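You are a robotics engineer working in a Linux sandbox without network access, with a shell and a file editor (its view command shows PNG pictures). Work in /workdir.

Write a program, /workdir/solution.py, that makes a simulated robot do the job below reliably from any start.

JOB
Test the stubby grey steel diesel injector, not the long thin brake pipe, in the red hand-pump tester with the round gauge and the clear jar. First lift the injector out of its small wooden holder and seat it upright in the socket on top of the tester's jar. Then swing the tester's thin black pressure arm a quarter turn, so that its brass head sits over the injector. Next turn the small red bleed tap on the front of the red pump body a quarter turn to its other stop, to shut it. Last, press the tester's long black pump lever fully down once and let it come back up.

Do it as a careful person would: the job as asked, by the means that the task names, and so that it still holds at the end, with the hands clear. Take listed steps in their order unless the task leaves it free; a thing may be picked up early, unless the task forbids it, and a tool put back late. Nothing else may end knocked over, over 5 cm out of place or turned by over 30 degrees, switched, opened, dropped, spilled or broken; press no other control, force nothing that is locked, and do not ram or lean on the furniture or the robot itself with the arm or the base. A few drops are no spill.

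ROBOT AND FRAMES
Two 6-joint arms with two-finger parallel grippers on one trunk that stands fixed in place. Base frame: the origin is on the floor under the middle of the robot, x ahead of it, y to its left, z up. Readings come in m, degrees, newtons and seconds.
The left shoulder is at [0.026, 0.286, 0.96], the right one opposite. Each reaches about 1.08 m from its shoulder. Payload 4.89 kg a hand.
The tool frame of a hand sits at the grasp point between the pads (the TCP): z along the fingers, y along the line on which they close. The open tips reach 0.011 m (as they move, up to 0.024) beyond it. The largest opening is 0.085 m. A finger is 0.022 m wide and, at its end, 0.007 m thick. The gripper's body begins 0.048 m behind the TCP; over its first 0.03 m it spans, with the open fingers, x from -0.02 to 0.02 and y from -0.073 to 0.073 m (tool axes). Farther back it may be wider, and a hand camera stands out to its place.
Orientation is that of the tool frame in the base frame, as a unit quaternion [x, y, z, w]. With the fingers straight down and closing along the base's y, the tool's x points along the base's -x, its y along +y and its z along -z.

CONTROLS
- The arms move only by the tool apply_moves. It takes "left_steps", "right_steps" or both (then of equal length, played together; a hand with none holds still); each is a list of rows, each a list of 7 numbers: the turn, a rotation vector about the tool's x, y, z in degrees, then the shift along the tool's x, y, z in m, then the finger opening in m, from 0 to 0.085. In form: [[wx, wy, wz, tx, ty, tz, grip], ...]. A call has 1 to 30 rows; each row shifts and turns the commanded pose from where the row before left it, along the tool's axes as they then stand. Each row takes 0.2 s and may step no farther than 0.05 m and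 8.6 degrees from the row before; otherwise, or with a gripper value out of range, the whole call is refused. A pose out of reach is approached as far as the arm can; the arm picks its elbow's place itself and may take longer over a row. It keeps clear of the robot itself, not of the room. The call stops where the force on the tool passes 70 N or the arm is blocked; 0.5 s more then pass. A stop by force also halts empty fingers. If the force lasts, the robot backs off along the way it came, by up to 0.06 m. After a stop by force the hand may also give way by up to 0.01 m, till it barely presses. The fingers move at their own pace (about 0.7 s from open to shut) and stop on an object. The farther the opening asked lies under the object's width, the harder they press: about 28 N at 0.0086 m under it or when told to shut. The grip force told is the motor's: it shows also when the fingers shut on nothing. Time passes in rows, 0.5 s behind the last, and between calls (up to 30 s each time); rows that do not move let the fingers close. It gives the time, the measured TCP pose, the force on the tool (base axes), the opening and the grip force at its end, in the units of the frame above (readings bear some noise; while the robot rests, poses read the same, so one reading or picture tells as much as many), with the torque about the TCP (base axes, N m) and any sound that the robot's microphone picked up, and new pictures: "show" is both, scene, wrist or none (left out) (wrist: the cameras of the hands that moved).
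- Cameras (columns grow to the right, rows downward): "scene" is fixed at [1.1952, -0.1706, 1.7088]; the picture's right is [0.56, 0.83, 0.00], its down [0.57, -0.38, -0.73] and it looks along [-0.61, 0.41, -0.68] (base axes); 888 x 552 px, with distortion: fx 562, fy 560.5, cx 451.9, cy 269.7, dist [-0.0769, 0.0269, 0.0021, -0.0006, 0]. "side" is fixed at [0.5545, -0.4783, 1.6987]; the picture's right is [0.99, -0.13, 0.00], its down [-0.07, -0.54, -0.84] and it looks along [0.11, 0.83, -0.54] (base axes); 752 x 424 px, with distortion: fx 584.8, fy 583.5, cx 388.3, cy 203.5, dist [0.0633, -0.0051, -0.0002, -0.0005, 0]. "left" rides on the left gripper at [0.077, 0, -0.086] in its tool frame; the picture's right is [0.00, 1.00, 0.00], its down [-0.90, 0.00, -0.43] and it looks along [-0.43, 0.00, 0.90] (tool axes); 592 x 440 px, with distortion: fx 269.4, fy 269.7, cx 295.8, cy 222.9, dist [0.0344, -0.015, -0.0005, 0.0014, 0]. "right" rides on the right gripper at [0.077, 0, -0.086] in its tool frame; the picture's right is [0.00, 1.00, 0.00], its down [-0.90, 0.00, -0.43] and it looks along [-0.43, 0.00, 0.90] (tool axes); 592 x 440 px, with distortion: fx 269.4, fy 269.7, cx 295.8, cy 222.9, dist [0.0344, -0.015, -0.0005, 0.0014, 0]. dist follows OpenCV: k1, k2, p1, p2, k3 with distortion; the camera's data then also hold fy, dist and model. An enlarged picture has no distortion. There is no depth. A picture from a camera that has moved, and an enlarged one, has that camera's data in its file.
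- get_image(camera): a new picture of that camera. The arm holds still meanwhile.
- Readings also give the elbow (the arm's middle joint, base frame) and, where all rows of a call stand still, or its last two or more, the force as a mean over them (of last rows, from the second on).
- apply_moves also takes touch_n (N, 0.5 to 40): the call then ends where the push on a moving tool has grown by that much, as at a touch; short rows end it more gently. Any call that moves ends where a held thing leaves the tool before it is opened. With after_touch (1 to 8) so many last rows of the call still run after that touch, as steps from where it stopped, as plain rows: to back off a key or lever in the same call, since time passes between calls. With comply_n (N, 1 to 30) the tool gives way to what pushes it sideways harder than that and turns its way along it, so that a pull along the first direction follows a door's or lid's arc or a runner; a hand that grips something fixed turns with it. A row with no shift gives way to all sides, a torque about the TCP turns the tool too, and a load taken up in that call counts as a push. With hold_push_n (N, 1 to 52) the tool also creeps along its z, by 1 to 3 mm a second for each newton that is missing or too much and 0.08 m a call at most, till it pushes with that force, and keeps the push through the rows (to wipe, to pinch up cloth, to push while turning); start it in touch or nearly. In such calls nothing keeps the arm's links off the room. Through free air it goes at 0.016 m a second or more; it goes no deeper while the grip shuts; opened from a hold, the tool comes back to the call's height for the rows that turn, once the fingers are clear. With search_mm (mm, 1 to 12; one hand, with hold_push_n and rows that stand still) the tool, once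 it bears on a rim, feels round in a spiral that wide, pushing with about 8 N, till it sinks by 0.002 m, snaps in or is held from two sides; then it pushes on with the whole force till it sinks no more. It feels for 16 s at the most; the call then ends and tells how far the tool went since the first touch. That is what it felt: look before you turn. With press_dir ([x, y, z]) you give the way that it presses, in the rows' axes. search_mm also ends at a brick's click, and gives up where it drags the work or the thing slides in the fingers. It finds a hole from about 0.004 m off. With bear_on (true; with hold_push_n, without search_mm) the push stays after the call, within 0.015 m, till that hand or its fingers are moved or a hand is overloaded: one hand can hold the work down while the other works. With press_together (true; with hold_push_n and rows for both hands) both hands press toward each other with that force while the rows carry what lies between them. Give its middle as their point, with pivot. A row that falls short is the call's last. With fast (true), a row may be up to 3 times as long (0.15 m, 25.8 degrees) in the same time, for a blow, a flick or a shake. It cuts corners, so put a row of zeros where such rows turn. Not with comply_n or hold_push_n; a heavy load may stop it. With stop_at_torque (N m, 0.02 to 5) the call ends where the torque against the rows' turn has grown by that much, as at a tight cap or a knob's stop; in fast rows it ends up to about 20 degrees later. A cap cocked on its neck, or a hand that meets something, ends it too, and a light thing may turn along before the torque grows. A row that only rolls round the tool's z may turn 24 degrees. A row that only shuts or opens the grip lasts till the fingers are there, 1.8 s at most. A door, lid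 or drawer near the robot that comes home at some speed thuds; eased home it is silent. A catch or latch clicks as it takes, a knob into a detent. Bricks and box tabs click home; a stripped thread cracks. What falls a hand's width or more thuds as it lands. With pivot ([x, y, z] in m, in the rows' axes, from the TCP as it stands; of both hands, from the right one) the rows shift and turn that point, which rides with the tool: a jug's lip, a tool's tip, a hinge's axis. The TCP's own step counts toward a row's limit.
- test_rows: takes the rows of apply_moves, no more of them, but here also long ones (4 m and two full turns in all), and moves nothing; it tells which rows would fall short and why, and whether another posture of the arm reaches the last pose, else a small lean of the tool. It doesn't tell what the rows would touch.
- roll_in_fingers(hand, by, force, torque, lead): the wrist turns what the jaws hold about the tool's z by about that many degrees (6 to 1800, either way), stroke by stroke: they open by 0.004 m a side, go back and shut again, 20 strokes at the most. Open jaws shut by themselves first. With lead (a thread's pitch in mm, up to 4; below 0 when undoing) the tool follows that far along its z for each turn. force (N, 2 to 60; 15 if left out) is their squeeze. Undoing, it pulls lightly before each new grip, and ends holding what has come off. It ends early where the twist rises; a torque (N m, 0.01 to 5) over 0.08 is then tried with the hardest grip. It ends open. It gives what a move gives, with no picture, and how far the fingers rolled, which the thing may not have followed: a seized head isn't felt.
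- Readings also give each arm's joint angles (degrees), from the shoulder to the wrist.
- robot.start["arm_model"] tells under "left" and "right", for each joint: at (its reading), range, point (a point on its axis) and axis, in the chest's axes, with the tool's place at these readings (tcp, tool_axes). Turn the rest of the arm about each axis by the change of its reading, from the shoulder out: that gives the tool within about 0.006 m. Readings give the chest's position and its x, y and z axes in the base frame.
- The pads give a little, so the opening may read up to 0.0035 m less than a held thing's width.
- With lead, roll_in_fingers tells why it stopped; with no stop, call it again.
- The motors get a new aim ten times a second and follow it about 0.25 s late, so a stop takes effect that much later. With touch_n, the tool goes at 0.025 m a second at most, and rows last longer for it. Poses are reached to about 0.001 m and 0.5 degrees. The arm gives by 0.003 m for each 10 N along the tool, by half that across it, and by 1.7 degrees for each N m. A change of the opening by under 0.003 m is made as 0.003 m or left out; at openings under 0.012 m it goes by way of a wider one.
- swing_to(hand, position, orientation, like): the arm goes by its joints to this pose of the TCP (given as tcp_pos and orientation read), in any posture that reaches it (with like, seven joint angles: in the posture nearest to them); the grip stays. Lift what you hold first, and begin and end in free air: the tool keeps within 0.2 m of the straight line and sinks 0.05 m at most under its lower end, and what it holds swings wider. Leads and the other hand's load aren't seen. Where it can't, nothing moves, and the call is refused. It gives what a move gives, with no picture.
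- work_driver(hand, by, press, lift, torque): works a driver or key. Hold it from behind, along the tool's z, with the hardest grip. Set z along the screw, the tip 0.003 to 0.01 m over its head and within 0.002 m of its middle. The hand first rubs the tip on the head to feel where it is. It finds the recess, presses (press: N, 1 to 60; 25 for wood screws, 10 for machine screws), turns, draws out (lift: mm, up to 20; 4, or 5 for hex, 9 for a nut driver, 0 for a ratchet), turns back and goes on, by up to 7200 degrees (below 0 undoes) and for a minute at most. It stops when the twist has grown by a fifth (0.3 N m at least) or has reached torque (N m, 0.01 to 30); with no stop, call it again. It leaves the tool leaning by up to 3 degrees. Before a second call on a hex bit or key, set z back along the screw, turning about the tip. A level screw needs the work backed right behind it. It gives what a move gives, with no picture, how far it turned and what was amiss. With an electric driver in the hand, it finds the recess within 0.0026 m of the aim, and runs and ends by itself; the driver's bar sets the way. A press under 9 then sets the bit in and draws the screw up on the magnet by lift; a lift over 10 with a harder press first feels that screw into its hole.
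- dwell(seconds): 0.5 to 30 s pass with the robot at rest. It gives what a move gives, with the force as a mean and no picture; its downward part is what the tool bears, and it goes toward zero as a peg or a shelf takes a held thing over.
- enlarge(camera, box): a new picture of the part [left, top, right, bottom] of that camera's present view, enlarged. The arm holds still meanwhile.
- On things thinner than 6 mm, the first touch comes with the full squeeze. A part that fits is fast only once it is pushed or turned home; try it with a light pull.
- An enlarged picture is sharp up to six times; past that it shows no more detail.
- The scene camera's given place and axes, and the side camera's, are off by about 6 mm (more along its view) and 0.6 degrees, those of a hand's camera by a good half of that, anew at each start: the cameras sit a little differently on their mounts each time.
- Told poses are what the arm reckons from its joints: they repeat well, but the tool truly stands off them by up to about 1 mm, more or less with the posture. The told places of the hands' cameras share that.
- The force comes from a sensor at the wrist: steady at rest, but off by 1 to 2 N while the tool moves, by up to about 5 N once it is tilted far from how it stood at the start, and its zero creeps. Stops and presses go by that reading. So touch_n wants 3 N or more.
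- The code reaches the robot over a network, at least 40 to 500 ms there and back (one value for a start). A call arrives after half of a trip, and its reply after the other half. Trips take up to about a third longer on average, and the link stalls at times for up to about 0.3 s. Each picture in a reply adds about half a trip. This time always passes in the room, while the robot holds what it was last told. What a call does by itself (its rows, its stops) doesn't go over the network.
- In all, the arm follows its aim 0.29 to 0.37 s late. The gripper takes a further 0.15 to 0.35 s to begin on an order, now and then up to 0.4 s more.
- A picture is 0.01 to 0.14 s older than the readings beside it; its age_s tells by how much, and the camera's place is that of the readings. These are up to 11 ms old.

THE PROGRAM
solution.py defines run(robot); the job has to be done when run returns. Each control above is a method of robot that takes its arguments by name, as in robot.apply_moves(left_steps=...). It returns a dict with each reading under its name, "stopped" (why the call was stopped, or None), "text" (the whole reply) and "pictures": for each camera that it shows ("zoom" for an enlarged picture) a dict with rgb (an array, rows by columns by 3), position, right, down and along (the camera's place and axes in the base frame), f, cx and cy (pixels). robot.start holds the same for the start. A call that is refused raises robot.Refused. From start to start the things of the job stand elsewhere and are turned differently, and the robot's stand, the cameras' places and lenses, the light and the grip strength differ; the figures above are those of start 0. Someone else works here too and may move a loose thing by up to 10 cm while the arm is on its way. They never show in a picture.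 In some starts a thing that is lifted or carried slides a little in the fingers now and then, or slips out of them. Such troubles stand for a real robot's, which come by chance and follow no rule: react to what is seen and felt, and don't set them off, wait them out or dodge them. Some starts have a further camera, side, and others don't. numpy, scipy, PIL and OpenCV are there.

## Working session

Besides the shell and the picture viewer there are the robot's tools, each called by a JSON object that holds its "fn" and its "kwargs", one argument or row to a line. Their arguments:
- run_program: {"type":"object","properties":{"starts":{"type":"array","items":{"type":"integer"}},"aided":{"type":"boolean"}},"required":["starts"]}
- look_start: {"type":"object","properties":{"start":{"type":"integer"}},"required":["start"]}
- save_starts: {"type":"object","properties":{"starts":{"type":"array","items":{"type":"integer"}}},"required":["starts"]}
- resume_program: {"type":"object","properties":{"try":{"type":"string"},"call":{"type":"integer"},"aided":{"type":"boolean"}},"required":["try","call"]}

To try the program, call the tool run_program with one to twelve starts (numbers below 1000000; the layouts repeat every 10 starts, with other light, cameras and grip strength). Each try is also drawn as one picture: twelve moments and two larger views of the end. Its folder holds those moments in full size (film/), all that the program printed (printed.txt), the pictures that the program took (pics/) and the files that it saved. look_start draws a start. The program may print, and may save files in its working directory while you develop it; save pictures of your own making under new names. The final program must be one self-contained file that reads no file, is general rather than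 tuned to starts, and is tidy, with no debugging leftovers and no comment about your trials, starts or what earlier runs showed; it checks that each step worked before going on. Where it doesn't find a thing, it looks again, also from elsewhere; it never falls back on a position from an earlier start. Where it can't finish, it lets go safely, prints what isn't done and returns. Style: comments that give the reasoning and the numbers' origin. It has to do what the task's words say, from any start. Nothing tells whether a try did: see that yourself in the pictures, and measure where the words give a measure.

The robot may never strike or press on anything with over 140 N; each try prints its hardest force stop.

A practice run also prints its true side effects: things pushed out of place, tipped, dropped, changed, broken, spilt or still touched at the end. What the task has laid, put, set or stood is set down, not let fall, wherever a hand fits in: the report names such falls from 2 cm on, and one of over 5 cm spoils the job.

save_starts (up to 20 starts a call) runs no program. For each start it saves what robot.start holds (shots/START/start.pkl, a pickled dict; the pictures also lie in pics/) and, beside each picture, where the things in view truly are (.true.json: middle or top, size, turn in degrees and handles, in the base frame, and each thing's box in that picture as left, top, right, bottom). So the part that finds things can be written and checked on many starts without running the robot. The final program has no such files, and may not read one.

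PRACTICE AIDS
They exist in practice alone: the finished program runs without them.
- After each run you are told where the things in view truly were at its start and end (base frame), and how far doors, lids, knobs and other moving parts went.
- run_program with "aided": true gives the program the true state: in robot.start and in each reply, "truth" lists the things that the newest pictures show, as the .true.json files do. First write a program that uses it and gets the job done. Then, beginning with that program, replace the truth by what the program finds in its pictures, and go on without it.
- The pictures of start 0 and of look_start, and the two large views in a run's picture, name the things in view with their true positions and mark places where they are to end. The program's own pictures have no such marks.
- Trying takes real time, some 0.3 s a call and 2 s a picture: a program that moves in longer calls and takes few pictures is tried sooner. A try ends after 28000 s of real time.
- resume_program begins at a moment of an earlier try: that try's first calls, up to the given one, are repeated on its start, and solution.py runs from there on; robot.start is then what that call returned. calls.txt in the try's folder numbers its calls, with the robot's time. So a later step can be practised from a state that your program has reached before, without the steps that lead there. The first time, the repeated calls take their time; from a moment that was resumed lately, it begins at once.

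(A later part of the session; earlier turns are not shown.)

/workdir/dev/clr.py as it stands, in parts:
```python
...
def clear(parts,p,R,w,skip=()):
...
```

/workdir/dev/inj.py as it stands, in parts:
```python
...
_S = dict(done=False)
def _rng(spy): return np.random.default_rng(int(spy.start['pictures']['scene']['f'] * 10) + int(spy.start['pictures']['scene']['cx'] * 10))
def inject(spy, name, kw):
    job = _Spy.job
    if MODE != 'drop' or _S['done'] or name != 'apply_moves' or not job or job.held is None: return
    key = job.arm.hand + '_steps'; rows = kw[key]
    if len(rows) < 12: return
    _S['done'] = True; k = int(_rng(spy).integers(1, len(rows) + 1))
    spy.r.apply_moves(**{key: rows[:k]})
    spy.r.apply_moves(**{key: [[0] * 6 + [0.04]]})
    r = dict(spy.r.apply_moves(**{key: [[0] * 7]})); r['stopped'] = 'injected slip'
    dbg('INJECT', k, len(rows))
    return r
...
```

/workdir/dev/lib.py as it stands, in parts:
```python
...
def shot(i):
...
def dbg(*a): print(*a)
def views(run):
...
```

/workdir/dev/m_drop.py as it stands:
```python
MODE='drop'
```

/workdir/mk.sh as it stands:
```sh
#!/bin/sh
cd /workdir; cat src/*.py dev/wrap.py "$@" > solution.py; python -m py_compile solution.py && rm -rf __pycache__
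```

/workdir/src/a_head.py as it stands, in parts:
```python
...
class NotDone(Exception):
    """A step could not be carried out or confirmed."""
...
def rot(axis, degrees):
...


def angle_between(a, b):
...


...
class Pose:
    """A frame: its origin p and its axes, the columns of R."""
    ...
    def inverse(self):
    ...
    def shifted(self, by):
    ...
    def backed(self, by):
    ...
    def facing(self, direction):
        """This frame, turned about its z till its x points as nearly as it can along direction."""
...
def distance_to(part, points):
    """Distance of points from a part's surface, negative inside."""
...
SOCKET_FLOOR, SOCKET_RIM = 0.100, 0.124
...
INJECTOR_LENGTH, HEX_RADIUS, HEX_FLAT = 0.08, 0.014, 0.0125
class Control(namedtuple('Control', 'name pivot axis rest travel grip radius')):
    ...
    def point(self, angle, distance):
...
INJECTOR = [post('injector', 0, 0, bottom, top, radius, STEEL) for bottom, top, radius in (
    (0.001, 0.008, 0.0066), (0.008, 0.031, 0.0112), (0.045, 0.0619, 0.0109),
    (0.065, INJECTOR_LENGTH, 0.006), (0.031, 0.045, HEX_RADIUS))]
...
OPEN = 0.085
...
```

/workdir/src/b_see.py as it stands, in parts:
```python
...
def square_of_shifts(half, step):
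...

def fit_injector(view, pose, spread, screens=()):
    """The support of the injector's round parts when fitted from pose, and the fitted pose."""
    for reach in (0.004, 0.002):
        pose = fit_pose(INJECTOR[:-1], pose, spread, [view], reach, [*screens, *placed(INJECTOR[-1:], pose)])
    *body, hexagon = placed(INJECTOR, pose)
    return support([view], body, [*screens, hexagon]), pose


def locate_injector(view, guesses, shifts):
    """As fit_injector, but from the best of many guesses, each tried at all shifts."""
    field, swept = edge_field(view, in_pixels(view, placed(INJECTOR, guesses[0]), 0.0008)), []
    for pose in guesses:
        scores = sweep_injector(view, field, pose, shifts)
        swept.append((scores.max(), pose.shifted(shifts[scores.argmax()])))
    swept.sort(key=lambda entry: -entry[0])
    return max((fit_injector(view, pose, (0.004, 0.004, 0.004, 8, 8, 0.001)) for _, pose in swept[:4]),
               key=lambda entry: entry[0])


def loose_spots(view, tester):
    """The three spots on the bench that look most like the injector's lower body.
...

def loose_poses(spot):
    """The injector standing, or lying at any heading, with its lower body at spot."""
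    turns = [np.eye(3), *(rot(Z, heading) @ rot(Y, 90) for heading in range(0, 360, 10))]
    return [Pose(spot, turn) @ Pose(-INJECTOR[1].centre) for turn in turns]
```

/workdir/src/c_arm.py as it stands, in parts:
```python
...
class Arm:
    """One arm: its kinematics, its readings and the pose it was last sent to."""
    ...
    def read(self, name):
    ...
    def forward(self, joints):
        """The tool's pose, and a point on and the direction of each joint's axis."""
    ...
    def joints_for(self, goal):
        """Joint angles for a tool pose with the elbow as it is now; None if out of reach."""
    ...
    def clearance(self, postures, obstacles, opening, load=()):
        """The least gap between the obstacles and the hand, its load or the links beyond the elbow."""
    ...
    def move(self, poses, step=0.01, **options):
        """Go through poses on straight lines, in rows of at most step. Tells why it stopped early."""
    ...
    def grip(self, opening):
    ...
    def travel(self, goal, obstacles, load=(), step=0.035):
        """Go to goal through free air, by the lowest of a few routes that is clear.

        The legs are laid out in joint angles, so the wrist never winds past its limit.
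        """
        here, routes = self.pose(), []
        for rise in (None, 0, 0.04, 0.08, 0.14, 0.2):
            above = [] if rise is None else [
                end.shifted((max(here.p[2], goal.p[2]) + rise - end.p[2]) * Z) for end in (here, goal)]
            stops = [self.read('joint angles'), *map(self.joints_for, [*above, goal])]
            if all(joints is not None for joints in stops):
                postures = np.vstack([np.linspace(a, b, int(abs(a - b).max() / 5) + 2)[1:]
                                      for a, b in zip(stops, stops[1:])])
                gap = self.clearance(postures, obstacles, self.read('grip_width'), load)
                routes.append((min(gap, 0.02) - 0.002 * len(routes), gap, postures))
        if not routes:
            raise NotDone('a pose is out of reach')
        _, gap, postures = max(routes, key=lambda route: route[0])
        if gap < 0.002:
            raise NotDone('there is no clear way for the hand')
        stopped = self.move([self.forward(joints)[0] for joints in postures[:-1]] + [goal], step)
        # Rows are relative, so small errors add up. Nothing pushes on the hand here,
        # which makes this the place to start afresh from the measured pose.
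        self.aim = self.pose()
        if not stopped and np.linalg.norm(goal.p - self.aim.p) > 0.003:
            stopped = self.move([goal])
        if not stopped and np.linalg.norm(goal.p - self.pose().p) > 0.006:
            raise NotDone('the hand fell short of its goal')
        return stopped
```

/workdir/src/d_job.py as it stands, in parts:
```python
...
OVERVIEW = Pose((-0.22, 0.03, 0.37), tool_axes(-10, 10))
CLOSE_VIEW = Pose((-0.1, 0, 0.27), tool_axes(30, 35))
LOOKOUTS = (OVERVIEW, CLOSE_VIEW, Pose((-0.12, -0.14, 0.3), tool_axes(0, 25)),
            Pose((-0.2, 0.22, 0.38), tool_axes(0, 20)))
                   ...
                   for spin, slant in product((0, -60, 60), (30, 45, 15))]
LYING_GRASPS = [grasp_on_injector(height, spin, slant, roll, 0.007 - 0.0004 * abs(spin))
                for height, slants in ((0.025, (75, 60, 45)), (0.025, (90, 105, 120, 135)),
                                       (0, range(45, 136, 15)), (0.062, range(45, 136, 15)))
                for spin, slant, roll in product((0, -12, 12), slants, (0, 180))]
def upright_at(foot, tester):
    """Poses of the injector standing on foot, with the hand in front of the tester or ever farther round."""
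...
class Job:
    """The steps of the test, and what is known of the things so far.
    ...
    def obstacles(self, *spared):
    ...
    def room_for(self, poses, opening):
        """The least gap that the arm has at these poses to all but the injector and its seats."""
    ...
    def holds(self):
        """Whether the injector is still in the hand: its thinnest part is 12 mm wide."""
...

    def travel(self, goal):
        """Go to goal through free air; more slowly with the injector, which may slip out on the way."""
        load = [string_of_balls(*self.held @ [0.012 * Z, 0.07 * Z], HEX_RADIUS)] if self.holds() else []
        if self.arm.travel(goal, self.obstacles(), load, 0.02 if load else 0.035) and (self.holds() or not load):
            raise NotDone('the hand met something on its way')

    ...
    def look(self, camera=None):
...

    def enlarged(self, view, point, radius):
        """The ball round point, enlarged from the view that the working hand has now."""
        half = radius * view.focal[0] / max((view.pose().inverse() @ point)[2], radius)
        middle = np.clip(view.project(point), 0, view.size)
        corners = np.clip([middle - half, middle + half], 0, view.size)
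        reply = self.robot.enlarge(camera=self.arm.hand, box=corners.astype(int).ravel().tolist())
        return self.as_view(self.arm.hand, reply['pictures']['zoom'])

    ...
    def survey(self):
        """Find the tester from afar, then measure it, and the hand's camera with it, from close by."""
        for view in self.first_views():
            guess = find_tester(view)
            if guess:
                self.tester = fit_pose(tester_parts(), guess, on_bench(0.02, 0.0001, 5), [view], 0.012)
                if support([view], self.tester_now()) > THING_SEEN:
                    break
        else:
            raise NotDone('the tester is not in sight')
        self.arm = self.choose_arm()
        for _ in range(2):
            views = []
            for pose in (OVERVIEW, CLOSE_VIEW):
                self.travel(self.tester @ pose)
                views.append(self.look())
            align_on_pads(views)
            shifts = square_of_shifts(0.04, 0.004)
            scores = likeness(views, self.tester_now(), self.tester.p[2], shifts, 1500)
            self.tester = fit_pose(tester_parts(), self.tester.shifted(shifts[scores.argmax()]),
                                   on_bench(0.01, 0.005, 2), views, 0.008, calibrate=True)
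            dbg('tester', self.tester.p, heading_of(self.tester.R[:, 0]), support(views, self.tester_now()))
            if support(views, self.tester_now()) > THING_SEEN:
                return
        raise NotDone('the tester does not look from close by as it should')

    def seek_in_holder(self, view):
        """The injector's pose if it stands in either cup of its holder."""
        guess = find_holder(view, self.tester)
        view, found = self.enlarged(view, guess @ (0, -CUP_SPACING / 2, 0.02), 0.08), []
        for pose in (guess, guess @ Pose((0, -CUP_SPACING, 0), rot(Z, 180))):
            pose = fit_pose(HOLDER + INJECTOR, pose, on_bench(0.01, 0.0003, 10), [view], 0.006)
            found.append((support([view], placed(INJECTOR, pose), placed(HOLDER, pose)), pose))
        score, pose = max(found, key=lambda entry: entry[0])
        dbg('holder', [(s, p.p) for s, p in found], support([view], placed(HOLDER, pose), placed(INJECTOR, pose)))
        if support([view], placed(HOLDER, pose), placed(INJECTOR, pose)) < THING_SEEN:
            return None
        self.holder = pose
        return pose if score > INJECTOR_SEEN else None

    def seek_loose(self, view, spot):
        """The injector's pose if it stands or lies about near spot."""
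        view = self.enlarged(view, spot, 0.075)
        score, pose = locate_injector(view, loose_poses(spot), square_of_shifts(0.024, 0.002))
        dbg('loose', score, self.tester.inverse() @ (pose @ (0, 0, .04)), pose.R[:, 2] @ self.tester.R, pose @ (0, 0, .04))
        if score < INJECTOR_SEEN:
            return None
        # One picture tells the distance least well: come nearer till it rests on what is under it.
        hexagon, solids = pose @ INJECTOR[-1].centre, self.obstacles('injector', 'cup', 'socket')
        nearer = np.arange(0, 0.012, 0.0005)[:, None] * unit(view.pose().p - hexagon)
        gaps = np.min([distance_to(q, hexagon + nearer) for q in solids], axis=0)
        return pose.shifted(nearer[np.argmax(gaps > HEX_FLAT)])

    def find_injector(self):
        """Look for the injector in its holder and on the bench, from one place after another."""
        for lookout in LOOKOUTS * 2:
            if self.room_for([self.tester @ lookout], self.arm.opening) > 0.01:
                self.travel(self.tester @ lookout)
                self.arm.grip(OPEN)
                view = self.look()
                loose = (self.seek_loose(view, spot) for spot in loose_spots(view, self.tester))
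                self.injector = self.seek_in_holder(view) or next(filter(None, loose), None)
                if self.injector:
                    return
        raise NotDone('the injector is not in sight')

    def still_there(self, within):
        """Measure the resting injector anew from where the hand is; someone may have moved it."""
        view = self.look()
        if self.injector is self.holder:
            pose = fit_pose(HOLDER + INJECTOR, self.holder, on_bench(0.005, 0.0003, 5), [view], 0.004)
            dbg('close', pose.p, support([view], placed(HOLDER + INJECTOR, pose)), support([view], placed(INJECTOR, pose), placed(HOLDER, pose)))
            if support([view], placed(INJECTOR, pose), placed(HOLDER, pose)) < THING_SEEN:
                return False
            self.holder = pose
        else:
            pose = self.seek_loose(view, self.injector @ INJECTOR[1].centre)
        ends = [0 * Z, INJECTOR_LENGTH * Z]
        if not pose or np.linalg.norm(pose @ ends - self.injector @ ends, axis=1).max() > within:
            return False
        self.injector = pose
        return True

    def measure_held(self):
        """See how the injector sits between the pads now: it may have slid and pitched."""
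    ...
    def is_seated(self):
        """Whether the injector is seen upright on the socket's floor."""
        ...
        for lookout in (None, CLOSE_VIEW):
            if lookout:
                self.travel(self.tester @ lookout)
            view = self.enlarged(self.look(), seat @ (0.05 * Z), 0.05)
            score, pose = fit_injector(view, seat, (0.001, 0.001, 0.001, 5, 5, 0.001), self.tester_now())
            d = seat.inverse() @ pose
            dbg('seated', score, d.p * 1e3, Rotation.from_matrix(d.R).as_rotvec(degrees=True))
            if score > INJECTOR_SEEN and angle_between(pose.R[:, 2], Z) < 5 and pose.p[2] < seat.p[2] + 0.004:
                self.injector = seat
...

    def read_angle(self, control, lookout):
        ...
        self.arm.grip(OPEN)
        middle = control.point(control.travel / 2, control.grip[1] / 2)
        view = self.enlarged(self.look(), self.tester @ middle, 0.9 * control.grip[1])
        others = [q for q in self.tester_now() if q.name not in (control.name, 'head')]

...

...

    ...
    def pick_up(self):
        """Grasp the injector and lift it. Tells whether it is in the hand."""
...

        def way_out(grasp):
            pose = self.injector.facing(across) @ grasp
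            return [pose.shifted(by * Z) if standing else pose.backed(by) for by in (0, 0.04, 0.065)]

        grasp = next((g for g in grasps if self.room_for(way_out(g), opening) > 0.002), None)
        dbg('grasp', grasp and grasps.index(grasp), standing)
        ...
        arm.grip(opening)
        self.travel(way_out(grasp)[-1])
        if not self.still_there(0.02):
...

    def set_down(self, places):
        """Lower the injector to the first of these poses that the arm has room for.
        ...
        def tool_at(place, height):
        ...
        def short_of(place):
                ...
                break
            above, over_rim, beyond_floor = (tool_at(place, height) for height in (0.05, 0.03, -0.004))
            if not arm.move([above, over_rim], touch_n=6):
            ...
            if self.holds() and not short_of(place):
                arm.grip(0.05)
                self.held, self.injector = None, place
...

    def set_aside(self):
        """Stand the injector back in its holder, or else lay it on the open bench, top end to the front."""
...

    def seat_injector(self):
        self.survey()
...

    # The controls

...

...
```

```bash
cd /workdir && python - <<'E'
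def sub(s,a,b,new):
    i=s.index(a);j=s.index(b,i) if b else len(s);return s[:i]+new+s[j:]
def rep(s,a,b):
    assert s.count(a)==1,(a,s.count(a));return s.replace(a,b)
s=open('src/c_arm.py').read()
s=sub(s,'    def travel(self','        # Rows are relative','''    def plan(self, goal, obstacles, load):
        """Postures that lead to goal through free air, by the lowest of a few routes that is clear.

        The legs are laid out in joint angles, so the wrist never winds past its limit.
        The hand rises and sinks aslant only where something overhangs an end of the way.
        """
        here, slants = self.pose(), [np.zeros(3), *(0.09 * rot(Z, turn) @ -X for turn in range(0, 360, 60))]
        level = max(here.p[2], goal.p[2])
        for first, last in product(slants, slants):
            routes = []
            for rise in (None, 0, 0.04, 0.08, 0.14, 0.2):
                above = [] if rise is None else [end.shifted(aside + (level + rise - end.p[2]) * Z)
                                                 for end, aside in ((here, first), (goal, last))]
                stops = [self.read('joint angles'), *map(self.joints_for, [*above, goal])]
                if all(joints is not None for joints in stops):
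                    postures = np.vstack([np.linspace(a, b, int(abs(a - b).max() / 5) + 2)[1:]
                                          for a, b in zip(stops, stops[1:])])
                    gap = self.clearance(postures, obstacles, self.read('grip_width'), load)
                    if gap > 0.002:  # room beyond 2 cm is not worth a detour
                        routes.append((min(gap, 0.02) - 0.002 * len(routes), postures))
            if routes:
                return max(routes, key=lambda route: route[0])[1]
        raise NotDone('there is no clear way for the hand')

    def travel(self, goal, obstacles, load, step):
        postures = self.plan(goal, obstacles, load)
        stopped = self.move([self.forward(joints)[0] for joints in postures[:-1]] + [goal], step)
''')
open('src/c_arm.py','w').write(s)

s=open('src/b_see.py').read()
s=rep(s,'def locate_injector(view, guesses, shifts):','def locate_injector(view, guesses, shifts, screens=()):')
s=rep(s,"8, 8, 0.001)) for _, pose in swept[:4])","8, 8, 0.001), screens) for _, pose in swept[:4])")
s=rep(s,'def fit_injector(view, pose, spread, screens=()):','def fit_injector(view, pose, spread, screens):')
s=sub(s,'def loose_poses(',None,'''def loose_poses(spot):
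    """The injector standing, leaning as in a bore, or lying, with its lower body at spot."""
    return [Pose(spot, rot(Z, heading) @ rot(Y, tilt)) @ Pose(-INJECTOR[1].centre)
            for tilt, step in ((0, 360), (12, 45), (90, 10)) for heading in range(0, 360, step)]
''')
open('src/b_see.py','w').write(s)

s=open('src/d_job.py').read()
s=rep(s,"0.007 - 0.0004 * abs(spin)","0.011 - 0.0004 * abs(spin)")
s=rep(s,'''    def enlarged(self''','''    def look_from(self, lookout):
        self.travel(self.tester @ lookout)
        self.arm.grip(OPEN)
        return self.look()

    def enlarged(self''')
s=rep(s,'''            views = []
            for pose in (OVERVIEW, CLOSE_VIEW):
                self.travel(self.tester @ pose)
                views.append(self.look())
''','''            views = [self.look_from(OVERVIEW), self.look_from(CLOSE_VIEW)]
''')
s=rep(s,"locate_injector(view, loose_poses(spot), square_of_shifts(0.024, 0.002))","locate_injector(view, loose_poses(spot), square_of_shifts(0.024, 0.002), self.obstacles('injector'))")
s=sub(s,'    def find_injector(self):','    def still_there(','''    def find_injector(self):
        """Look for the injector in its holder, on the bench and at the socket, from one place after another."""
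        socket = self.tester @ (SOCKET_RIM * Z)
        for lookout in LOOKOUTS * 2:
            if self.room_for([self.tester @ lookout], OPEN) > 0.005:
                view = self.look_from(lookout)
                loose = (self.seek_loose(view, spot) for spot in [*loose_spots(view, self.tester), socket])
                self.injector = self.seek_in_holder(view) or next(filter(None, loose), None)
                if self.injector:
                    return
        raise NotDone('the injector is not in sight')

''')
s=rep(s,'''            if lookout:
                self.travel(self.tester @ lookout)
            view = self.enlarged(self.look(), seat @ (0.05 * Z), 0.05)
''','''            view = self.enlarged(self.look_from(lookout) if lookout else self.look(), seat @ (0.05 * Z), 0.05)
''')
s=rep(s,"angle_between(pose.R[:, 2], Z) < 5 and","angle_between(pose.R[:, 2], Z) < 7 and")
s=rep(s,'''        self.travel(self.tester @ lookout)
        self.arm.grip(OPEN)
        middle = control.point(control.travel / 2, control.grip[1] / 2)
        view = self.enlarged(self.look(), self''','''        middle = control.point(control.travel / 2, control.grip[1] / 2)
        view = self.enlarged(self.look_from(lookout), self''')
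s=rep(s,"for by in (0, 0.04, 0.065)]","for by in (0, 0.046, 0.065)]")
s=sub(s,"            above, over_rim, beyond_floor =","                arm.grip(0.05)",'''            above, over_rim, beyond_floor = (tool_at(place, height) for height in (0.05, 0.03, -0.006))
            touched = arm.move([above, over_rim], touch_n=6) or arm.move([beyond_floor], 0.003, touch_n=6)
            dbg('foot', self.holds() and (arm.pose() @ self.held).p - place.p, bool(touched))
            if short_of(place):  # it stands on the rim: feel round for the bore
                arm.move([arm.aim], hold_push_n=8, search_mm=5, press_dir=(-Z @ arm.aim.R).tolist())
                dbg('search', arm.reply['text'][:400], self.holds() and (arm.pose() @ self.held).p - place.p)
                arm.aim = arm.pose()
                self.measure_held()
            if touched and self.holds() and not short_of(place):
''')
s=sub(s,'    def seat_injector(self):','    # The controls','''    def take_to_socket(self):
        """Seat the held injector, or set it aside for a better grasp. Tells whether it is seated."""
        # It crosses the bench low, and rises only before the jar, far from the bench's edges.
        low = self.tester @ Pose((-0.11, -0.03, 0.058)) @ self.held.inverse()
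        if self.room_for([low], 2 * HEX_RADIUS) > 0.01:
            self.travel(low)
        if self.set_down(upright_at(self.tester @ (SOCKET_FLOOR * Z), self.tester)) or not self.holds():
            return self.is_seated()  # what slips out may land in the socket too
        if not self.set_aside() and self.holds():
            raise NotDone('there is no place within reach for the injector')
        return False

    def seat_injector(self):
        self.survey()
        for _ in range(8):
            self.find_injector()
            if self.pick_up() and self.take_to_socket():
                return
        raise NotDone('the injector does not go into the socket')

''')
open('src/d_job.py','w').write(s)

s=open('dev/inj.py').read()
s=rep(s,'''    if len(rows) < 12: return
    _S['done'] = True; k = int(_rng(spy).integers(1, len(rows) + 1))
''','''    k = _S.setdefault('k', int(_rng(spy).integers(4, 31)))
    if k > len(rows): _S['k'] -= len(rows); return
    _S['done'] = True
''')
open('dev/inj.py','w').write(s)
E
cat > dev/ed.py <<'E'
def sub(s,a,b,new):
    i=s.index(a);j=s.index(b,i) if b else len(s);return s[:i]+new+s[j:]
def rep(s,a,b):
    assert s.count(a)==1,(a,s.count(a));return s.replace(a,b)
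E
cat > dev/u10.py <<'E'
# kinematic dry run of the whole recovery with a make-believe robot
from lib import *
import lib
lib.dbg=lambda *a:None
from multiprocessing import Pool
class R: pass
def fake_move(self,poses,step=.01,**o):
    for p in poses:
        q=self.joints_for(p)
        if q is None: continue
        self.reply[self.hand+'_joint angles']=q
    self.aim=p;self.reply[self.hand+'_tcp_pos']=p.p;self.reply[self.hand+'_orientation']=Rotation.from_matrix(p.R).as_quat()
    self.reply[self.hand+'_grip_width']=max(self.opening,.027)
    return 'touch' if step==.003 else None
Arm.move=fake_move
Job.still_there=lambda s,w:True;Job.measure_held=lambda s:None;Job.is_seated=lambda s:True
def one(k):
    i=k%10;rng=np.random.default_rng(k)
    s,T,foot=shot(i);r=R();r.start=s;j=Job(r);j.tester=T;j.arm=j.arms['right' if i==6 else 'left'];j.holder=Pose(foot,T.R)
    h=T.inverse()@foot
    while True:
        p=h[:2]*rng.uniform(0,1)+rng.normal(0,.07,2)
        z=HEX_FLAT+(.005 if abs(p[0])<.09 and -.06<p[1]<.22 else 0);yaw=rng.uniform(-180,180)
        if k==2: p,z,yaw=(-.118,.176),HEX_FLAT,23
        if k==4: p,z,yaw=(-.074,.098),.0175,-24
        pose=T@Pose((*p,z),rot(Z,yaw)@rot(Y,90))@Pose(-.038*Z)
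        pts=pose@(np.linspace(.008,.072,9)[:,None]*Z)
        if -.31<p[0]<.05 and p[1]>-.19 and min(distance_to(q,pts).min() for q in j.obstacles('bench','plate'))>.012: break
    j.injector=pose;t=time.time();res='loop'
    try:
        for n in range(4):
            j.travel(T@OVERVIEW);stage='pick'
            j.pick_up();stage='put'
            if j.take_to_socket(): res=n;break
    except NotDone as e: res=f'{n} {stage} {e}'
    return i,np.array(p),yaw,res,time.time()-t
if __name__=='__main__':
    O=Pool(2).map(one,range(200),1)
    from collections import Counter
    print(Counter(o[3] for o in O),np.sort([o[4] for o in O])[-8:])
    for o in O:
        if isinstance(o[3],str): print(o[0],np.round(o[1]*1e3),round(o[2]),o[3])
E
cd dev; time python u10.py
```

```text
Counter({0: 149, 1: 44, '0 pick the hand cannot get at the injector': 4, '0 pick there is no clear way for the hand': 3}) [1.74 1.78 2.26 2.37 2.73 4.72 4.78 5.31]
4 [-74.  98.] -24 0 pick there is no clear way for the hand
5 [-20.  77.] 161 0 pick the hand cannot get at the injector
0 [-67.  83.] -67 0 pick the hand cannot get at the injector
1 [-89.  75.] -41 0 pick there is no clear way for the hand
8 [-64. 114.] -55 0 pick the hand cannot get at the injector
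8 [-197.  186.] 61 0 pick there is no clear way for the hand
6 [-69.  39.] -97 0 pick the hand cannot get at the injector
real	1m22.795s
user	2m43.352s
sys	0m0.547s
```

```bash
cd /workdir/dev; cat > u11.py <<'E'
from u10 import *
for i,p,yaw in((4,(-.074,.098),-24),(1,(-.089,.075),-41),(8,(-.197,.186),61)):
    s,T,foot=shot(i);r=R();r.start=s;j=Job(r);j.tester=T;a=j.arm=j.arms['left'];j.holder=Pose(foot,T.R)
    z=HEX_FLAT+(.005 if abs(p[0])<.09 else 0)
    j.injector=T@Pose((*p,z),rot(Z,yaw)@rot(Y,90))@Pose(-.038*Z);j.travel(T@OVERVIEW);f=j.injector.facing(-Z);c=0
    for n,g in enumerate(LYING_GRASPS):
        P=[(f@g).backed(b) for b in (0,.046,.065)]
        if j.room_for(P,.04)>.002:
            q=a.joints_for(P[-1]);gaps={o.name:round(a.clearance([q],[x for x in j.obstacles() if x.name==o.name],.04)*1e3) for o in j.obstacles()}
            print(i,n,q,P[0].R[:,2]@T.R,{k:v for k,v in gaps.items() if v<15},[round(j.room_for([P[-1].shifted(h*Z)],.04)*1e3,0) for h in (.03,.06,.1,.2,.3)]);c+=1
            if c>3: break
E
python u11.py
```

```text
4 24 [  3.74  43.52   0.    76.93 143.17  50.05 -56.9 ] [ 0.65 -0.29 -0.71] {} [np.float64(4.0), np.float64(-0.0), np.float64(-13.0), np.float64(47.0), np.float64(112.0)]
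4 25 [  3.75  43.51   0.    76.95 143.22  50.05 123.13] [ 0.65 -0.29 -0.71] {} [np.float64(4.0), np.float64(0.0), np.float64(-13.0), np.float64(47.0), np.float64(112.0)]
4 40 [  5.47  41.06   0.    84.32 158.24  55.43 -58.03] [ 0.71 -0.15 -0.69] {} [np.float64(31.0), np.float64(18.0), np.float64(5.0), np.float64(62.0), np.float64(139.0)]
4 41 [  5.48  41.03   0.    84.35 158.26  55.44 121.98] [ 0.71 -0.15 -0.69] {} [np.float64(31.0), np.float64(18.0), np.float64(5.0), np.float64(62.0), np.float64(139.0)]
1 24 [  3.12  37.28   0.    83.76 128.07  45.43 -80.02] [ 0.53 -0.46 -0.71] {'pump lever': 7} [np.float64(-13.0), np.float64(-18.0), np.float64(-14.0), np.float64(54.0), np.float64(93.0)]
1 25 [  3.11  37.29   0.    83.75 128.07  45.43  99.98] [ 0.53 -0.46 -0.71] {'pump lever': 7} [np.float64(-13.0), np.float64(-18.0), np.float64(-14.0), np.float64(54.0), np.float64(93.0)]
1 34 [ 22.88  39.45   0.    67.11 117.29  95.39 -63.64] [ 0.14  0.16 -0.98] {} [np.float64(29.0), np.float64(34.0), np.float64(56.0), np.float64(99.0), -inf]
1 35 [ 22.88  39.45   0.    67.09 117.28  95.39 116.35] [ 0.14  0.16 -0.98] {} [np.float64(29.0), np.float64(34.0), np.float64(56.0), np.float64(99.0), -inf]
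8 20 [  0.64  23.98   0.    92.85 124.08 103.16  60.8 ] [ 0.13  0.23 -0.97] {'pump lever': 6} [np.float64(-5.0), np.float64(9.0), np.float64(35.0), np.float64(42.0), np.float64(129.0)]
8 22 [  7.5   24.6    0.    98.39 134.94 117.72  65.55] [ 0.24  0.44 -0.87] {} [np.float64(45.0), np.float64(49.0), np.float64(65.0), np.float64(56.0), np.float64(133.0)]
8 23 [   7.51   24.63    0.     98.35  134.92  117.73 -114.45] [ 0.24  0.44 -0.87] {} [np.float64(21.0), np.float64(33.0), np.float64(61.0), np.float64(56.0), np.float64(133.0)]
8 24 [ 13.88  28.45   0.   102.25 145.31 133.05  69.09] [ 0.34  0.62 -0.71] {} [np.float64(72.0), np.float64(94.0), np.float64(91.0), np.float64(68.0), np.float64(133.0)]
```

```bash
cd /workdir && python - <<'E'
exec(open('dev/ed.py').read())
s=open('src/c_arm.py').read()
s=rep(s,"        raise NotDone('there is no clear way for the hand')\n","        return None\n")
s=rep(s,"        postures = self.plan(goal, obstacles, load)\n","        postures = self.plan(goal, obstacles, load)\n        if postures is None:\n            raise NotDone('there is no clear way for the hand')\n")
s=rep(s,"def plan(self, goal, obstacles, load):","def plan(self, goal, obstacles, load=()):")
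s=rep(s,"by the lowest of a few routes that is clear.","by the lowest clear route; None if none is found.")
open('src/c_arm.py','w').write(s)
s=open('src/d_job.py').read()
s=sub(s,"        grasp = next((g for g","        self.travel(way_out(grasp)[-1])",'''        def feasible(grasp):
            way = way_out(grasp)
            return self.room_for(way, opening) > 0.002 and arm.plan(way[-1], self.obstacles()) is not None

        arm.grip(opening)
        grasp = next(filter(feasible, grasps), None)
        dbg('grasp', grasp and grasps.index(grasp), standing)
        if not grasp:
            raise NotDone('the hand cannot get at the injector')
''')
open('src/d_job.py','w').write(s)
E
(cd dev; python u10.py); ./mk.sh dev/inj.py dev/m_drop.py
cat > dev/lg.sh <<'E'
#!/bin/sh
for d in /workdir/runs/$1_*; do echo == $d; sed -n "/${2:-INJECT}/,\$p" $d/log.txt | sed 's/np.float32//g; s/array//g; s/  */ /g' | cut -c1-${3:-140} | awk '/^loose/{if($2<0.45){next}} /^seated/{if($2<0.3){next}} /^holder|^place False|^ drive|^bleed|^pump|^pressure|^angle/{next} {print}'; done
E
chmod +x dev/lg.sh
```

```text
Counter({0: 149, 1: 47, '0 pick the hand cannot get at the injector': 4}) [ 1.99  2.37  2.39  2.57  2.71  7.25 11.83 12.42]
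5 [-20.  77.] 161 0 pick the hand cannot get at the injector
0 [-67.  83.] -67 0 pick the hand cannot get at the injector
8 [-64. 114.] -55 0 pick the hand cannot get at the injector
6 [-69.  39.] -97 0 pick the hand cannot get at the injector
```

{"fn": "run_program", "kwargs": {
  "starts": [41,42,44,45,48,49],
  "aided": true
}}

```text
start 41: the program ran to its end; ended at 63 s after 35 calls; force stops 0; side effects: none; picture: runs/013_start41/film.png
truly, at the start (base frame, m): diesel injector middle [0.624, 0.058, 0.912], turned -45.0 degrees; diesel nozzle tester holder top [0.771, -0.106, 0.96], turned -135.0 degrees; diesel nozzle tester pressure pipe middle [0.771, -0.19, 1.06], turned to 0.0 degrees (shut 0.0, open 90.0); diesel nozzle tester bleed tap middle [0.812, 0.037, 0.975], turned to 90.0 degrees (shut 0.0, open 90.0); diesel nozzle tester pump lever middle [0.853, 0.096, 1.037], turned to -0.0 degrees (shut 0.0, open 35.0)
truly, at the end (base frame, m): diesel injector middle [0.623, 0.058, 0.912], turned -45.0 degrees; diesel nozzle tester holder top [0.771, -0.106, 0.96], turned -135.0 degrees; diesel nozzle tester pressure pipe middle [0.771, -0.19, 1.06], turned to 0.0 degrees (shut 0.0, open 90.0); diesel nozzle tester bleed tap middle [0.812, 0.037, 0.975], turned to 90.0 degrees (shut 0.0, open 90.0); diesel nozzle tester pump lever middle [0.853, 0.096, 1.037], turned to -0.0 degrees (shut 0.0, open 35.0); diesel nozzle tester sealing head middle [0.771, -0.191, 1.043], slid to -0.0 (shut 0.0, open 0.008); nozzle holder middle [0.602, 0.037, 0.878], turned -135.0 degrees
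truly, parts that move: diesel nozzle tester pressure pipe turns from 0 (shut) to 90 (open) degrees: 0 at the start, 0 to 0 on the way, 0 at the end; diesel nozzle tester bleed tap turns from 0 (shut) to 90 (open) degrees: 90 at the start, 90 to 90 on the way, 90 at the end; diesel nozzle tester pump lever turns from 0 (shut) to 35 (open) degrees: -0 at the start, -0 to -0 on the way, -0 at the end; diesel nozzle tester bar gauge needle turns from 0 (shut) to 270 (open) degrees: -0 at the start, -0 to -0 on the way, -0 at the end; diesel nozzle tester sealing head slides from 0 (shut) to 8 (open) mm: -0 at the start, -0 to -0 on the way, -0 at the end; springs drawer slides from 0 (shut) to 351 (open) mm: 0 at the start, 0 to 0 on the way, 0 at the end
Not done: seating the injector, swinging the pressure arm over it, shutting the bleed tap, the pump stroke (the hand met something on its way).

start 42: the program ran to its end; ended at 180 s after 96 calls; force stops 0; side effects: none; picture: runs/013_start42/film.png
truly, at the start (base frame, m): diesel injector middle [0.65, 0.274, 0.912], turned 0.0 degrees; diesel nozzle tester holder top [0.87, 0.17, 0.96], turned -90.0 degrees; diesel nozzle tester pressure pipe middle [0.93, 0.111, 1.06], turned to 0.0 degrees (shut 0.0, open 90.0); diesel nozzle tester bleed tap middle [0.798, 0.3, 0.975], turned to 90.0 degrees (shut 0.0, open 90.0); diesel nozzle tester pump lever middle [0.786, 0.37, 1.037], turned to -0.0 degrees (shut 0.0, open 35.0)
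truly, at the end (base frame, m): diesel injector middle [0.869, 0.17, 1.0], turned 30.0 degrees; diesel nozzle tester holder top [0.87, 0.17, 0.96], turned -90.0 degrees; diesel nozzle tester pressure pipe middle [0.93, 0.111, 1.06], turned to 0.0 degrees (shut 0.0, open 90.0); diesel nozzle tester bleed tap middle [0.798, 0.3, 0.975], turned to 90.0 degrees (shut 0.0, open 90.0); diesel nozzle tester pump lever middle [0.786, 0.37, 1.037], turned to -0.0 degrees (shut 0.0, open 35.0); diesel nozzle tester sealing head middle [0.93, 0.11, 1.043], slid to -0.0 (shut 0.0, open 0.008); diesel nozzle tester bar gauge needle middle [0.9, 0.258, 1.102], turned to -0.0 degrees (shut 0.0, open 270.0); nozzle holder middle [0.65, 0.244, 0.878], turned -90.0 degrees; springs drawer middle [0.752, 0.295, 0.745], slid to 0.0 (shut 0.0, open 0.351); pipe holder middle [0.65, 0.55, 0.886], turned -90.0 degrees; cut brake pipe middle [0.65, 0.575, 0.942], turned 0.0 degrees
truly, parts that move: diesel nozzle tester pressure pipe turns from 0 (shut) to 90 (open) degrees: 0 at the start, 0 to 0 on the way, 0 at the end; diesel nozzle tester bleed tap turns from 0 (shut) to 90 (open) degrees: 90 at the start, 90 to 90 on the way, 90 at the end; diesel nozzle tester pump lever turns from 0 (shut) to 35 (open) degrees: -0 at the start, -0 to -0 on the way, -0 at the end; diesel nozzle tester sealing head slides from 0 (shut) to 8 (open) mm: -0 at the start, -0 to -0 on the way, -0 at the end; diesel nozzle tester bar gauge needle turns from 0 (shut) to 270 (open) degrees: -0 at the start, -0 to -0 on the way, -0 at the end; springs drawer slides from 0 (shut) to 351 (open) mm: 0 at the start, 0 to 0 on the way, 0 at the end
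Done: injector seated, pressure arm over it, bleed tap shut, one pump stroke made.

start 44: the program ran to its end; ended at 147 s after 68 calls; force stops 0; side effects: none; picture: runs/013_start44/film.png
truly, at the start (base frame, m): diesel injector middle [0.61, 0.026, 0.912], turned -45.0 degrees; diesel nozzle tester holder top [0.841, -0.106, 0.96], turned -135.0 degrees; diesel nozzle tester pressure pipe middle [0.842, -0.19, 1.06], turned to 0.0 degrees (shut 0.0, open 90.0); diesel nozzle tester bleed tap middle [0.882, 0.037, 0.975], turned to 90.0 degrees (shut 0.0, open 90.0); diesel nozzle tester pump lever middle [0.924, 0.095, 1.037], turned to -0.0 degrees (shut 0.0, open 35.0)
truly, at the end (base frame, m): diesel injector middle [0.843, -0.107, 1.0], turned -135.0 degrees; diesel nozzle tester holder top [0.841, -0.106, 0.96], turned -135.0 degrees; diesel nozzle tester pressure pipe middle [0.842, -0.19, 1.06], turned to 0.0 degrees (shut 0.0, open 90.0); diesel nozzle tester bleed tap middle [0.882, 0.037, 0.975], turned to 90.0 degrees (shut 0.0, open 90.0); diesel nozzle tester pump lever middle [0.924, 0.095, 1.037], turned to -0.0 degrees (shut 0.0, open 35.0); diesel nozzle tester sealing head middle [0.841, -0.191, 1.043], slid to -0.0 (shut 0.0, open 0.008); diesel nozzle tester bar gauge needle middle [0.925, -0.065, 1.102], turned to -0.0 degrees (shut 0.0, open 270.0); nozzle holder middle [0.587, 0.005, 0.878], turned -134.0 degrees; springs drawer middle [0.847, 0.066, 0.745], slid to 0.0 (shut 0.0, open 0.351); pipe holder middle [0.955, 0.318, 0.886], turned -135.0 degrees; cut brake pipe middle [0.972, 0.336, 0.942], turned -45.0 degrees
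truly, parts that move: diesel nozzle tester pressure pipe turns from 0 (shut) to 90 (open) degrees: 0 at the start, 0 to 0 on the way, 0 at the end; diesel nozzle tester bleed tap turns from 0 (shut) to 90 (open) degrees: 90 at the start, 90 to 90 on the way, 90 at the end; diesel nozzle tester pump lever turns from 0 (shut) to 35 (open) degrees: -0 at the start, -0 to -0 on the way, -0 at the end; diesel nozzle tester bar gauge needle turns from 0 (shut) to 270 (open) degrees: -0 at the start, -0 to -0 on the way, -0 at the end; diesel nozzle tester sealing head slides from 0 (shut) to 8 (open) mm: -0 at the start, -0 to -0 on the way, -0 at the end; springs drawer slides from 0 (shut) to 351 (open) mm: 0 at the start, 0 to 0 on the way, 0 at the end
Done: injector seated, pressure arm over it, bleed tap shut, one pump stroke made.

start 45: the program ran to its end; ended at 151 s after 87 calls; force stops 0; side effects: none; picture: runs/013_start45/film.png
truly, at the start (base frame, m): diesel injector middle [0.678, 0.112, 0.912], turned -45.0 degrees; diesel nozzle tester holder top [0.841, -0.035, 0.96], turned -135.0 degrees; diesel nozzle tester pressure pipe middle [0.842, -0.12, 1.06], turned to 0.0 degrees (shut 0.0, open 90.0); diesel nozzle tester bleed tap middle [0.882, 0.107, 0.975], turned to 90.0 degrees (shut 0.0, open 90.0); diesel nozzle tester pump lever middle [0.924, 0.166, 1.037], turned to -0.0 degrees (shut 0.0, open 35.0)
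truly, at the end (base frame, m): diesel injector middle [0.842, -0.036, 1.0], turned -164.0 degrees; diesel nozzle tester holder top [0.841, -0.035, 0.96], turned -135.0 degrees; diesel nozzle tester pressure pipe middle [0.842, -0.12, 1.06], turned to 0.0 degrees (shut 0.0, open 90.0); diesel nozzle tester bleed tap middle [0.882, 0.107, 0.975], turned to 90.0 degrees (shut 0.0, open 90.0); diesel nozzle tester pump lever middle [0.924, 0.166, 1.037], turned to -0.0 degrees (shut 0.0, open 35.0); diesel nozzle tester sealing head middle [0.841, -0.12, 1.043], slid to -0.0 (shut 0.0, open 0.008); diesel nozzle tester bar gauge needle middle [0.925, 0.006, 1.102], turned to -0.0 degrees (shut 0.0, open 270.0); nozzle holder middle [0.656, 0.092, 0.878], turned -135.0 degrees; springs drawer middle [0.847, 0.136, 0.745], slid to 0.0 (shut 0.0, open 0.351); pipe holder middle [0.955, 0.389, 0.886], turned -135.0 degrees; cut brake pipe middle [0.972, 0.407, 0.942], turned -45.0 degrees
truly, parts that move: diesel nozzle tester pressure pipe turns from 0 (shut) to 90 (open) degrees: 0 at the start, 0 to 0 on the way, 0 at the end; diesel nozzle tester bleed tap turns from 0 (shut) to 90 (open) degrees: 90 at the start, 90 to 90 on the way, 90 at the end; diesel nozzle tester pump lever turns from 0 (shut) to 35 (open) degrees: -0 at the start, -0 to -0 on the way, -0 at the end; diesel nozzle tester bar gauge needle turns from 0 (shut) to 270 (open) degrees: -0 at the start, -0 to -0 on the way, -0 at the end; diesel nozzle tester sealing head slides from 0 (shut) to 8 (open) mm: -0 at the start, -0 to -0 on the way, -0 at the end; springs drawer slides from 0 (shut) to 351 (open) mm: 0 at the start, 0 to 0 on the way, 0 at the end
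Done: injector seated, pressure arm over it, bleed tap shut, one pump stroke made.

start 48: the program ran to its end; ended at 60 s after 35 calls; force stops 0; side effects: none; picture: runs/013_start48/film.png
truly, at the start (base frame, m): diesel injector middle [0.7, 0.206, 0.912], turned 0.0 degrees; diesel nozzle tester holder top [0.92, 0.17, 0.96], turned -90.0 degrees; diesel nozzle tester pressure pipe middle [0.98, 0.111, 1.06], turned to 0.0 degrees (shut 0.0, open 90.0); diesel nozzle tester bleed tap middle [0.848, 0.3, 0.975], turned to 90.0 degrees (shut 0.0, open 90.0); diesel nozzle tester pump lever middle [0.836, 0.37, 1.037], turned to -0.0 degrees (shut 0.0, open 35.0)
truly, at the end (base frame, m): diesel injector middle [0.7, 0.206, 0.912], turned 0.0 degrees; diesel nozzle tester holder top [0.92, 0.17, 0.96], turned -90.0 degrees; diesel nozzle tester pressure pipe middle [0.98, 0.111, 1.06], turned to 0.0 degrees (shut 0.0, open 90.0); diesel nozzle tester bleed tap middle [0.848, 0.3, 0.975], turned to 90.0 degrees (shut 0.0, open 90.0); diesel nozzle tester pump lever middle [0.836, 0.37, 1.037], turned to -0.0 degrees (shut 0.0, open 35.0); diesel nozzle tester sealing head middle [0.98, 0.11, 1.043], slid to -0.0 (shut 0.0, open 0.008); nozzle holder middle [0.7, 0.176, 0.878], turned -90.0 degrees
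truly, parts that move: diesel nozzle tester pressure pipe turns from 0 (shut) to 90 (open) degrees: 0 at the start, 0 to 0 on the way, 0 at the end; diesel nozzle tester bleed tap turns from 0 (shut) to 90 (open) degrees: 90 at the start, 90 to 90 on the way, 90 at the end; diesel nozzle tester pump lever turns from 0 (shut) to 35 (open) degrees: -0 at the start, -0 to -0 on the way, -0 at the end; diesel nozzle tester sealing head slides from 0 (shut) to 8 (open) mm: -0 at the start, -0 to -0 on the way, -0 at the end; diesel nozzle tester bar gauge needle turns from 0 (shut) to 270 (open) degrees: -0 at the start, -0 to -0 on the way, -0 at the end; springs drawer slides from 0 (shut) to 351 (open) mm: 0 at the start, 0 to 0 on the way, 0 at the end
Not done: seating the injector, swinging the pressure arm over it, shutting the bleed tap, the pump stroke (the hand met something on its way).

start 49: the program ran to its end; ended at 210 s after 102 calls; force stops 0; side effects: none; picture: runs/013_start49/film.png
truly, at the start (base frame, m): diesel injector middle [0.598, -0.038, 0.912], turned -45.0 degrees; diesel nozzle tester holder top [0.771, -0.176, 0.96], turned -135.0 degrees; diesel nozzle tester pressure pipe middle [0.772, -0.261, 1.06], turned to 0.0 degrees (shut 0.0, open 90.0); diesel nozzle tester bleed tap middle [0.812, -0.034, 0.975], turned to 90.0 degrees (shut 0.0, open 90.0); diesel nozzle tester pump lever middle [0.853, 0.025, 1.037], turned to -0.0 degrees (shut 0.0, open 35.0)
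truly, at the end (base frame, m): diesel injector middle [0.77, -0.178, 1.0], turned -133.0 degrees; diesel nozzle tester holder top [0.771, -0.176, 0.96], turned -135.0 degrees; diesel nozzle tester pressure pipe middle [0.772, -0.261, 1.06], turned to 0.0 degrees (shut 0.0, open 90.0); diesel nozzle tester bleed tap middle [0.812, -0.034, 0.975], turned to 90.0 degrees (shut 0.0, open 90.0); diesel nozzle tester pump lever middle [0.853, 0.025, 1.037], turned to -0.0 degrees (shut 0.0, open 35.0); diesel nozzle tester sealing head middle [0.771, -0.261, 1.043], slid to -0.0 (shut 0.0, open 0.008); diesel nozzle tester bar gauge needle middle [0.854, -0.135, 1.102], turned to -0.0 degrees (shut 0.0, open 270.0); nozzle holder middle [0.577, -0.059, 0.878], turned -135.0 degrees; springs drawer middle [0.776, -0.005, 0.745], slid to 0.0 (shut 0.0, open 0.351); pipe holder middle [0.884, 0.248, 0.886], turned -135.0 degrees; cut brake pipe middle [0.901, 0.266, 0.942], turned -45.0 degrees
truly, parts that move: diesel nozzle tester pressure pipe turns from 0 (shut) to 90 (open) degrees: 0 at the start, 0 to 0 on the way, 0 at the end; diesel nozzle tester bleed tap turns from 0 (shut) to 90 (open) degrees: 90 at the start, 90 to 90 on the way, 90 at the end; diesel nozzle tester pump lever turns from 0 (shut) to 35 (open) degrees: -0 at the start, -0 to -0 on the way, -0 at the end; diesel nozzle tester bar gauge needle turns from 0 (shut) to 270 (open) degrees: -0 at the start, -0 to -0 on the way, -0 at the end; diesel nozzle tester sealing head slides from 0 (shut) to 8 (open) mm: -0 at the start, -0 to -0 on the way, -0 at the end; springs drawer slides from 0 (shut) to 351 (open) mm: 0 at the start, 0 to 0 on the way, 0 at the end; pipe flaring press lever turns from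 0 (shut) to 70 (open) degrees: -0 at the start, -0 to -0 on the way, -0 at the end
Done: injector seated, pressure arm over it, bleed tap shut, one pump stroke made.
```

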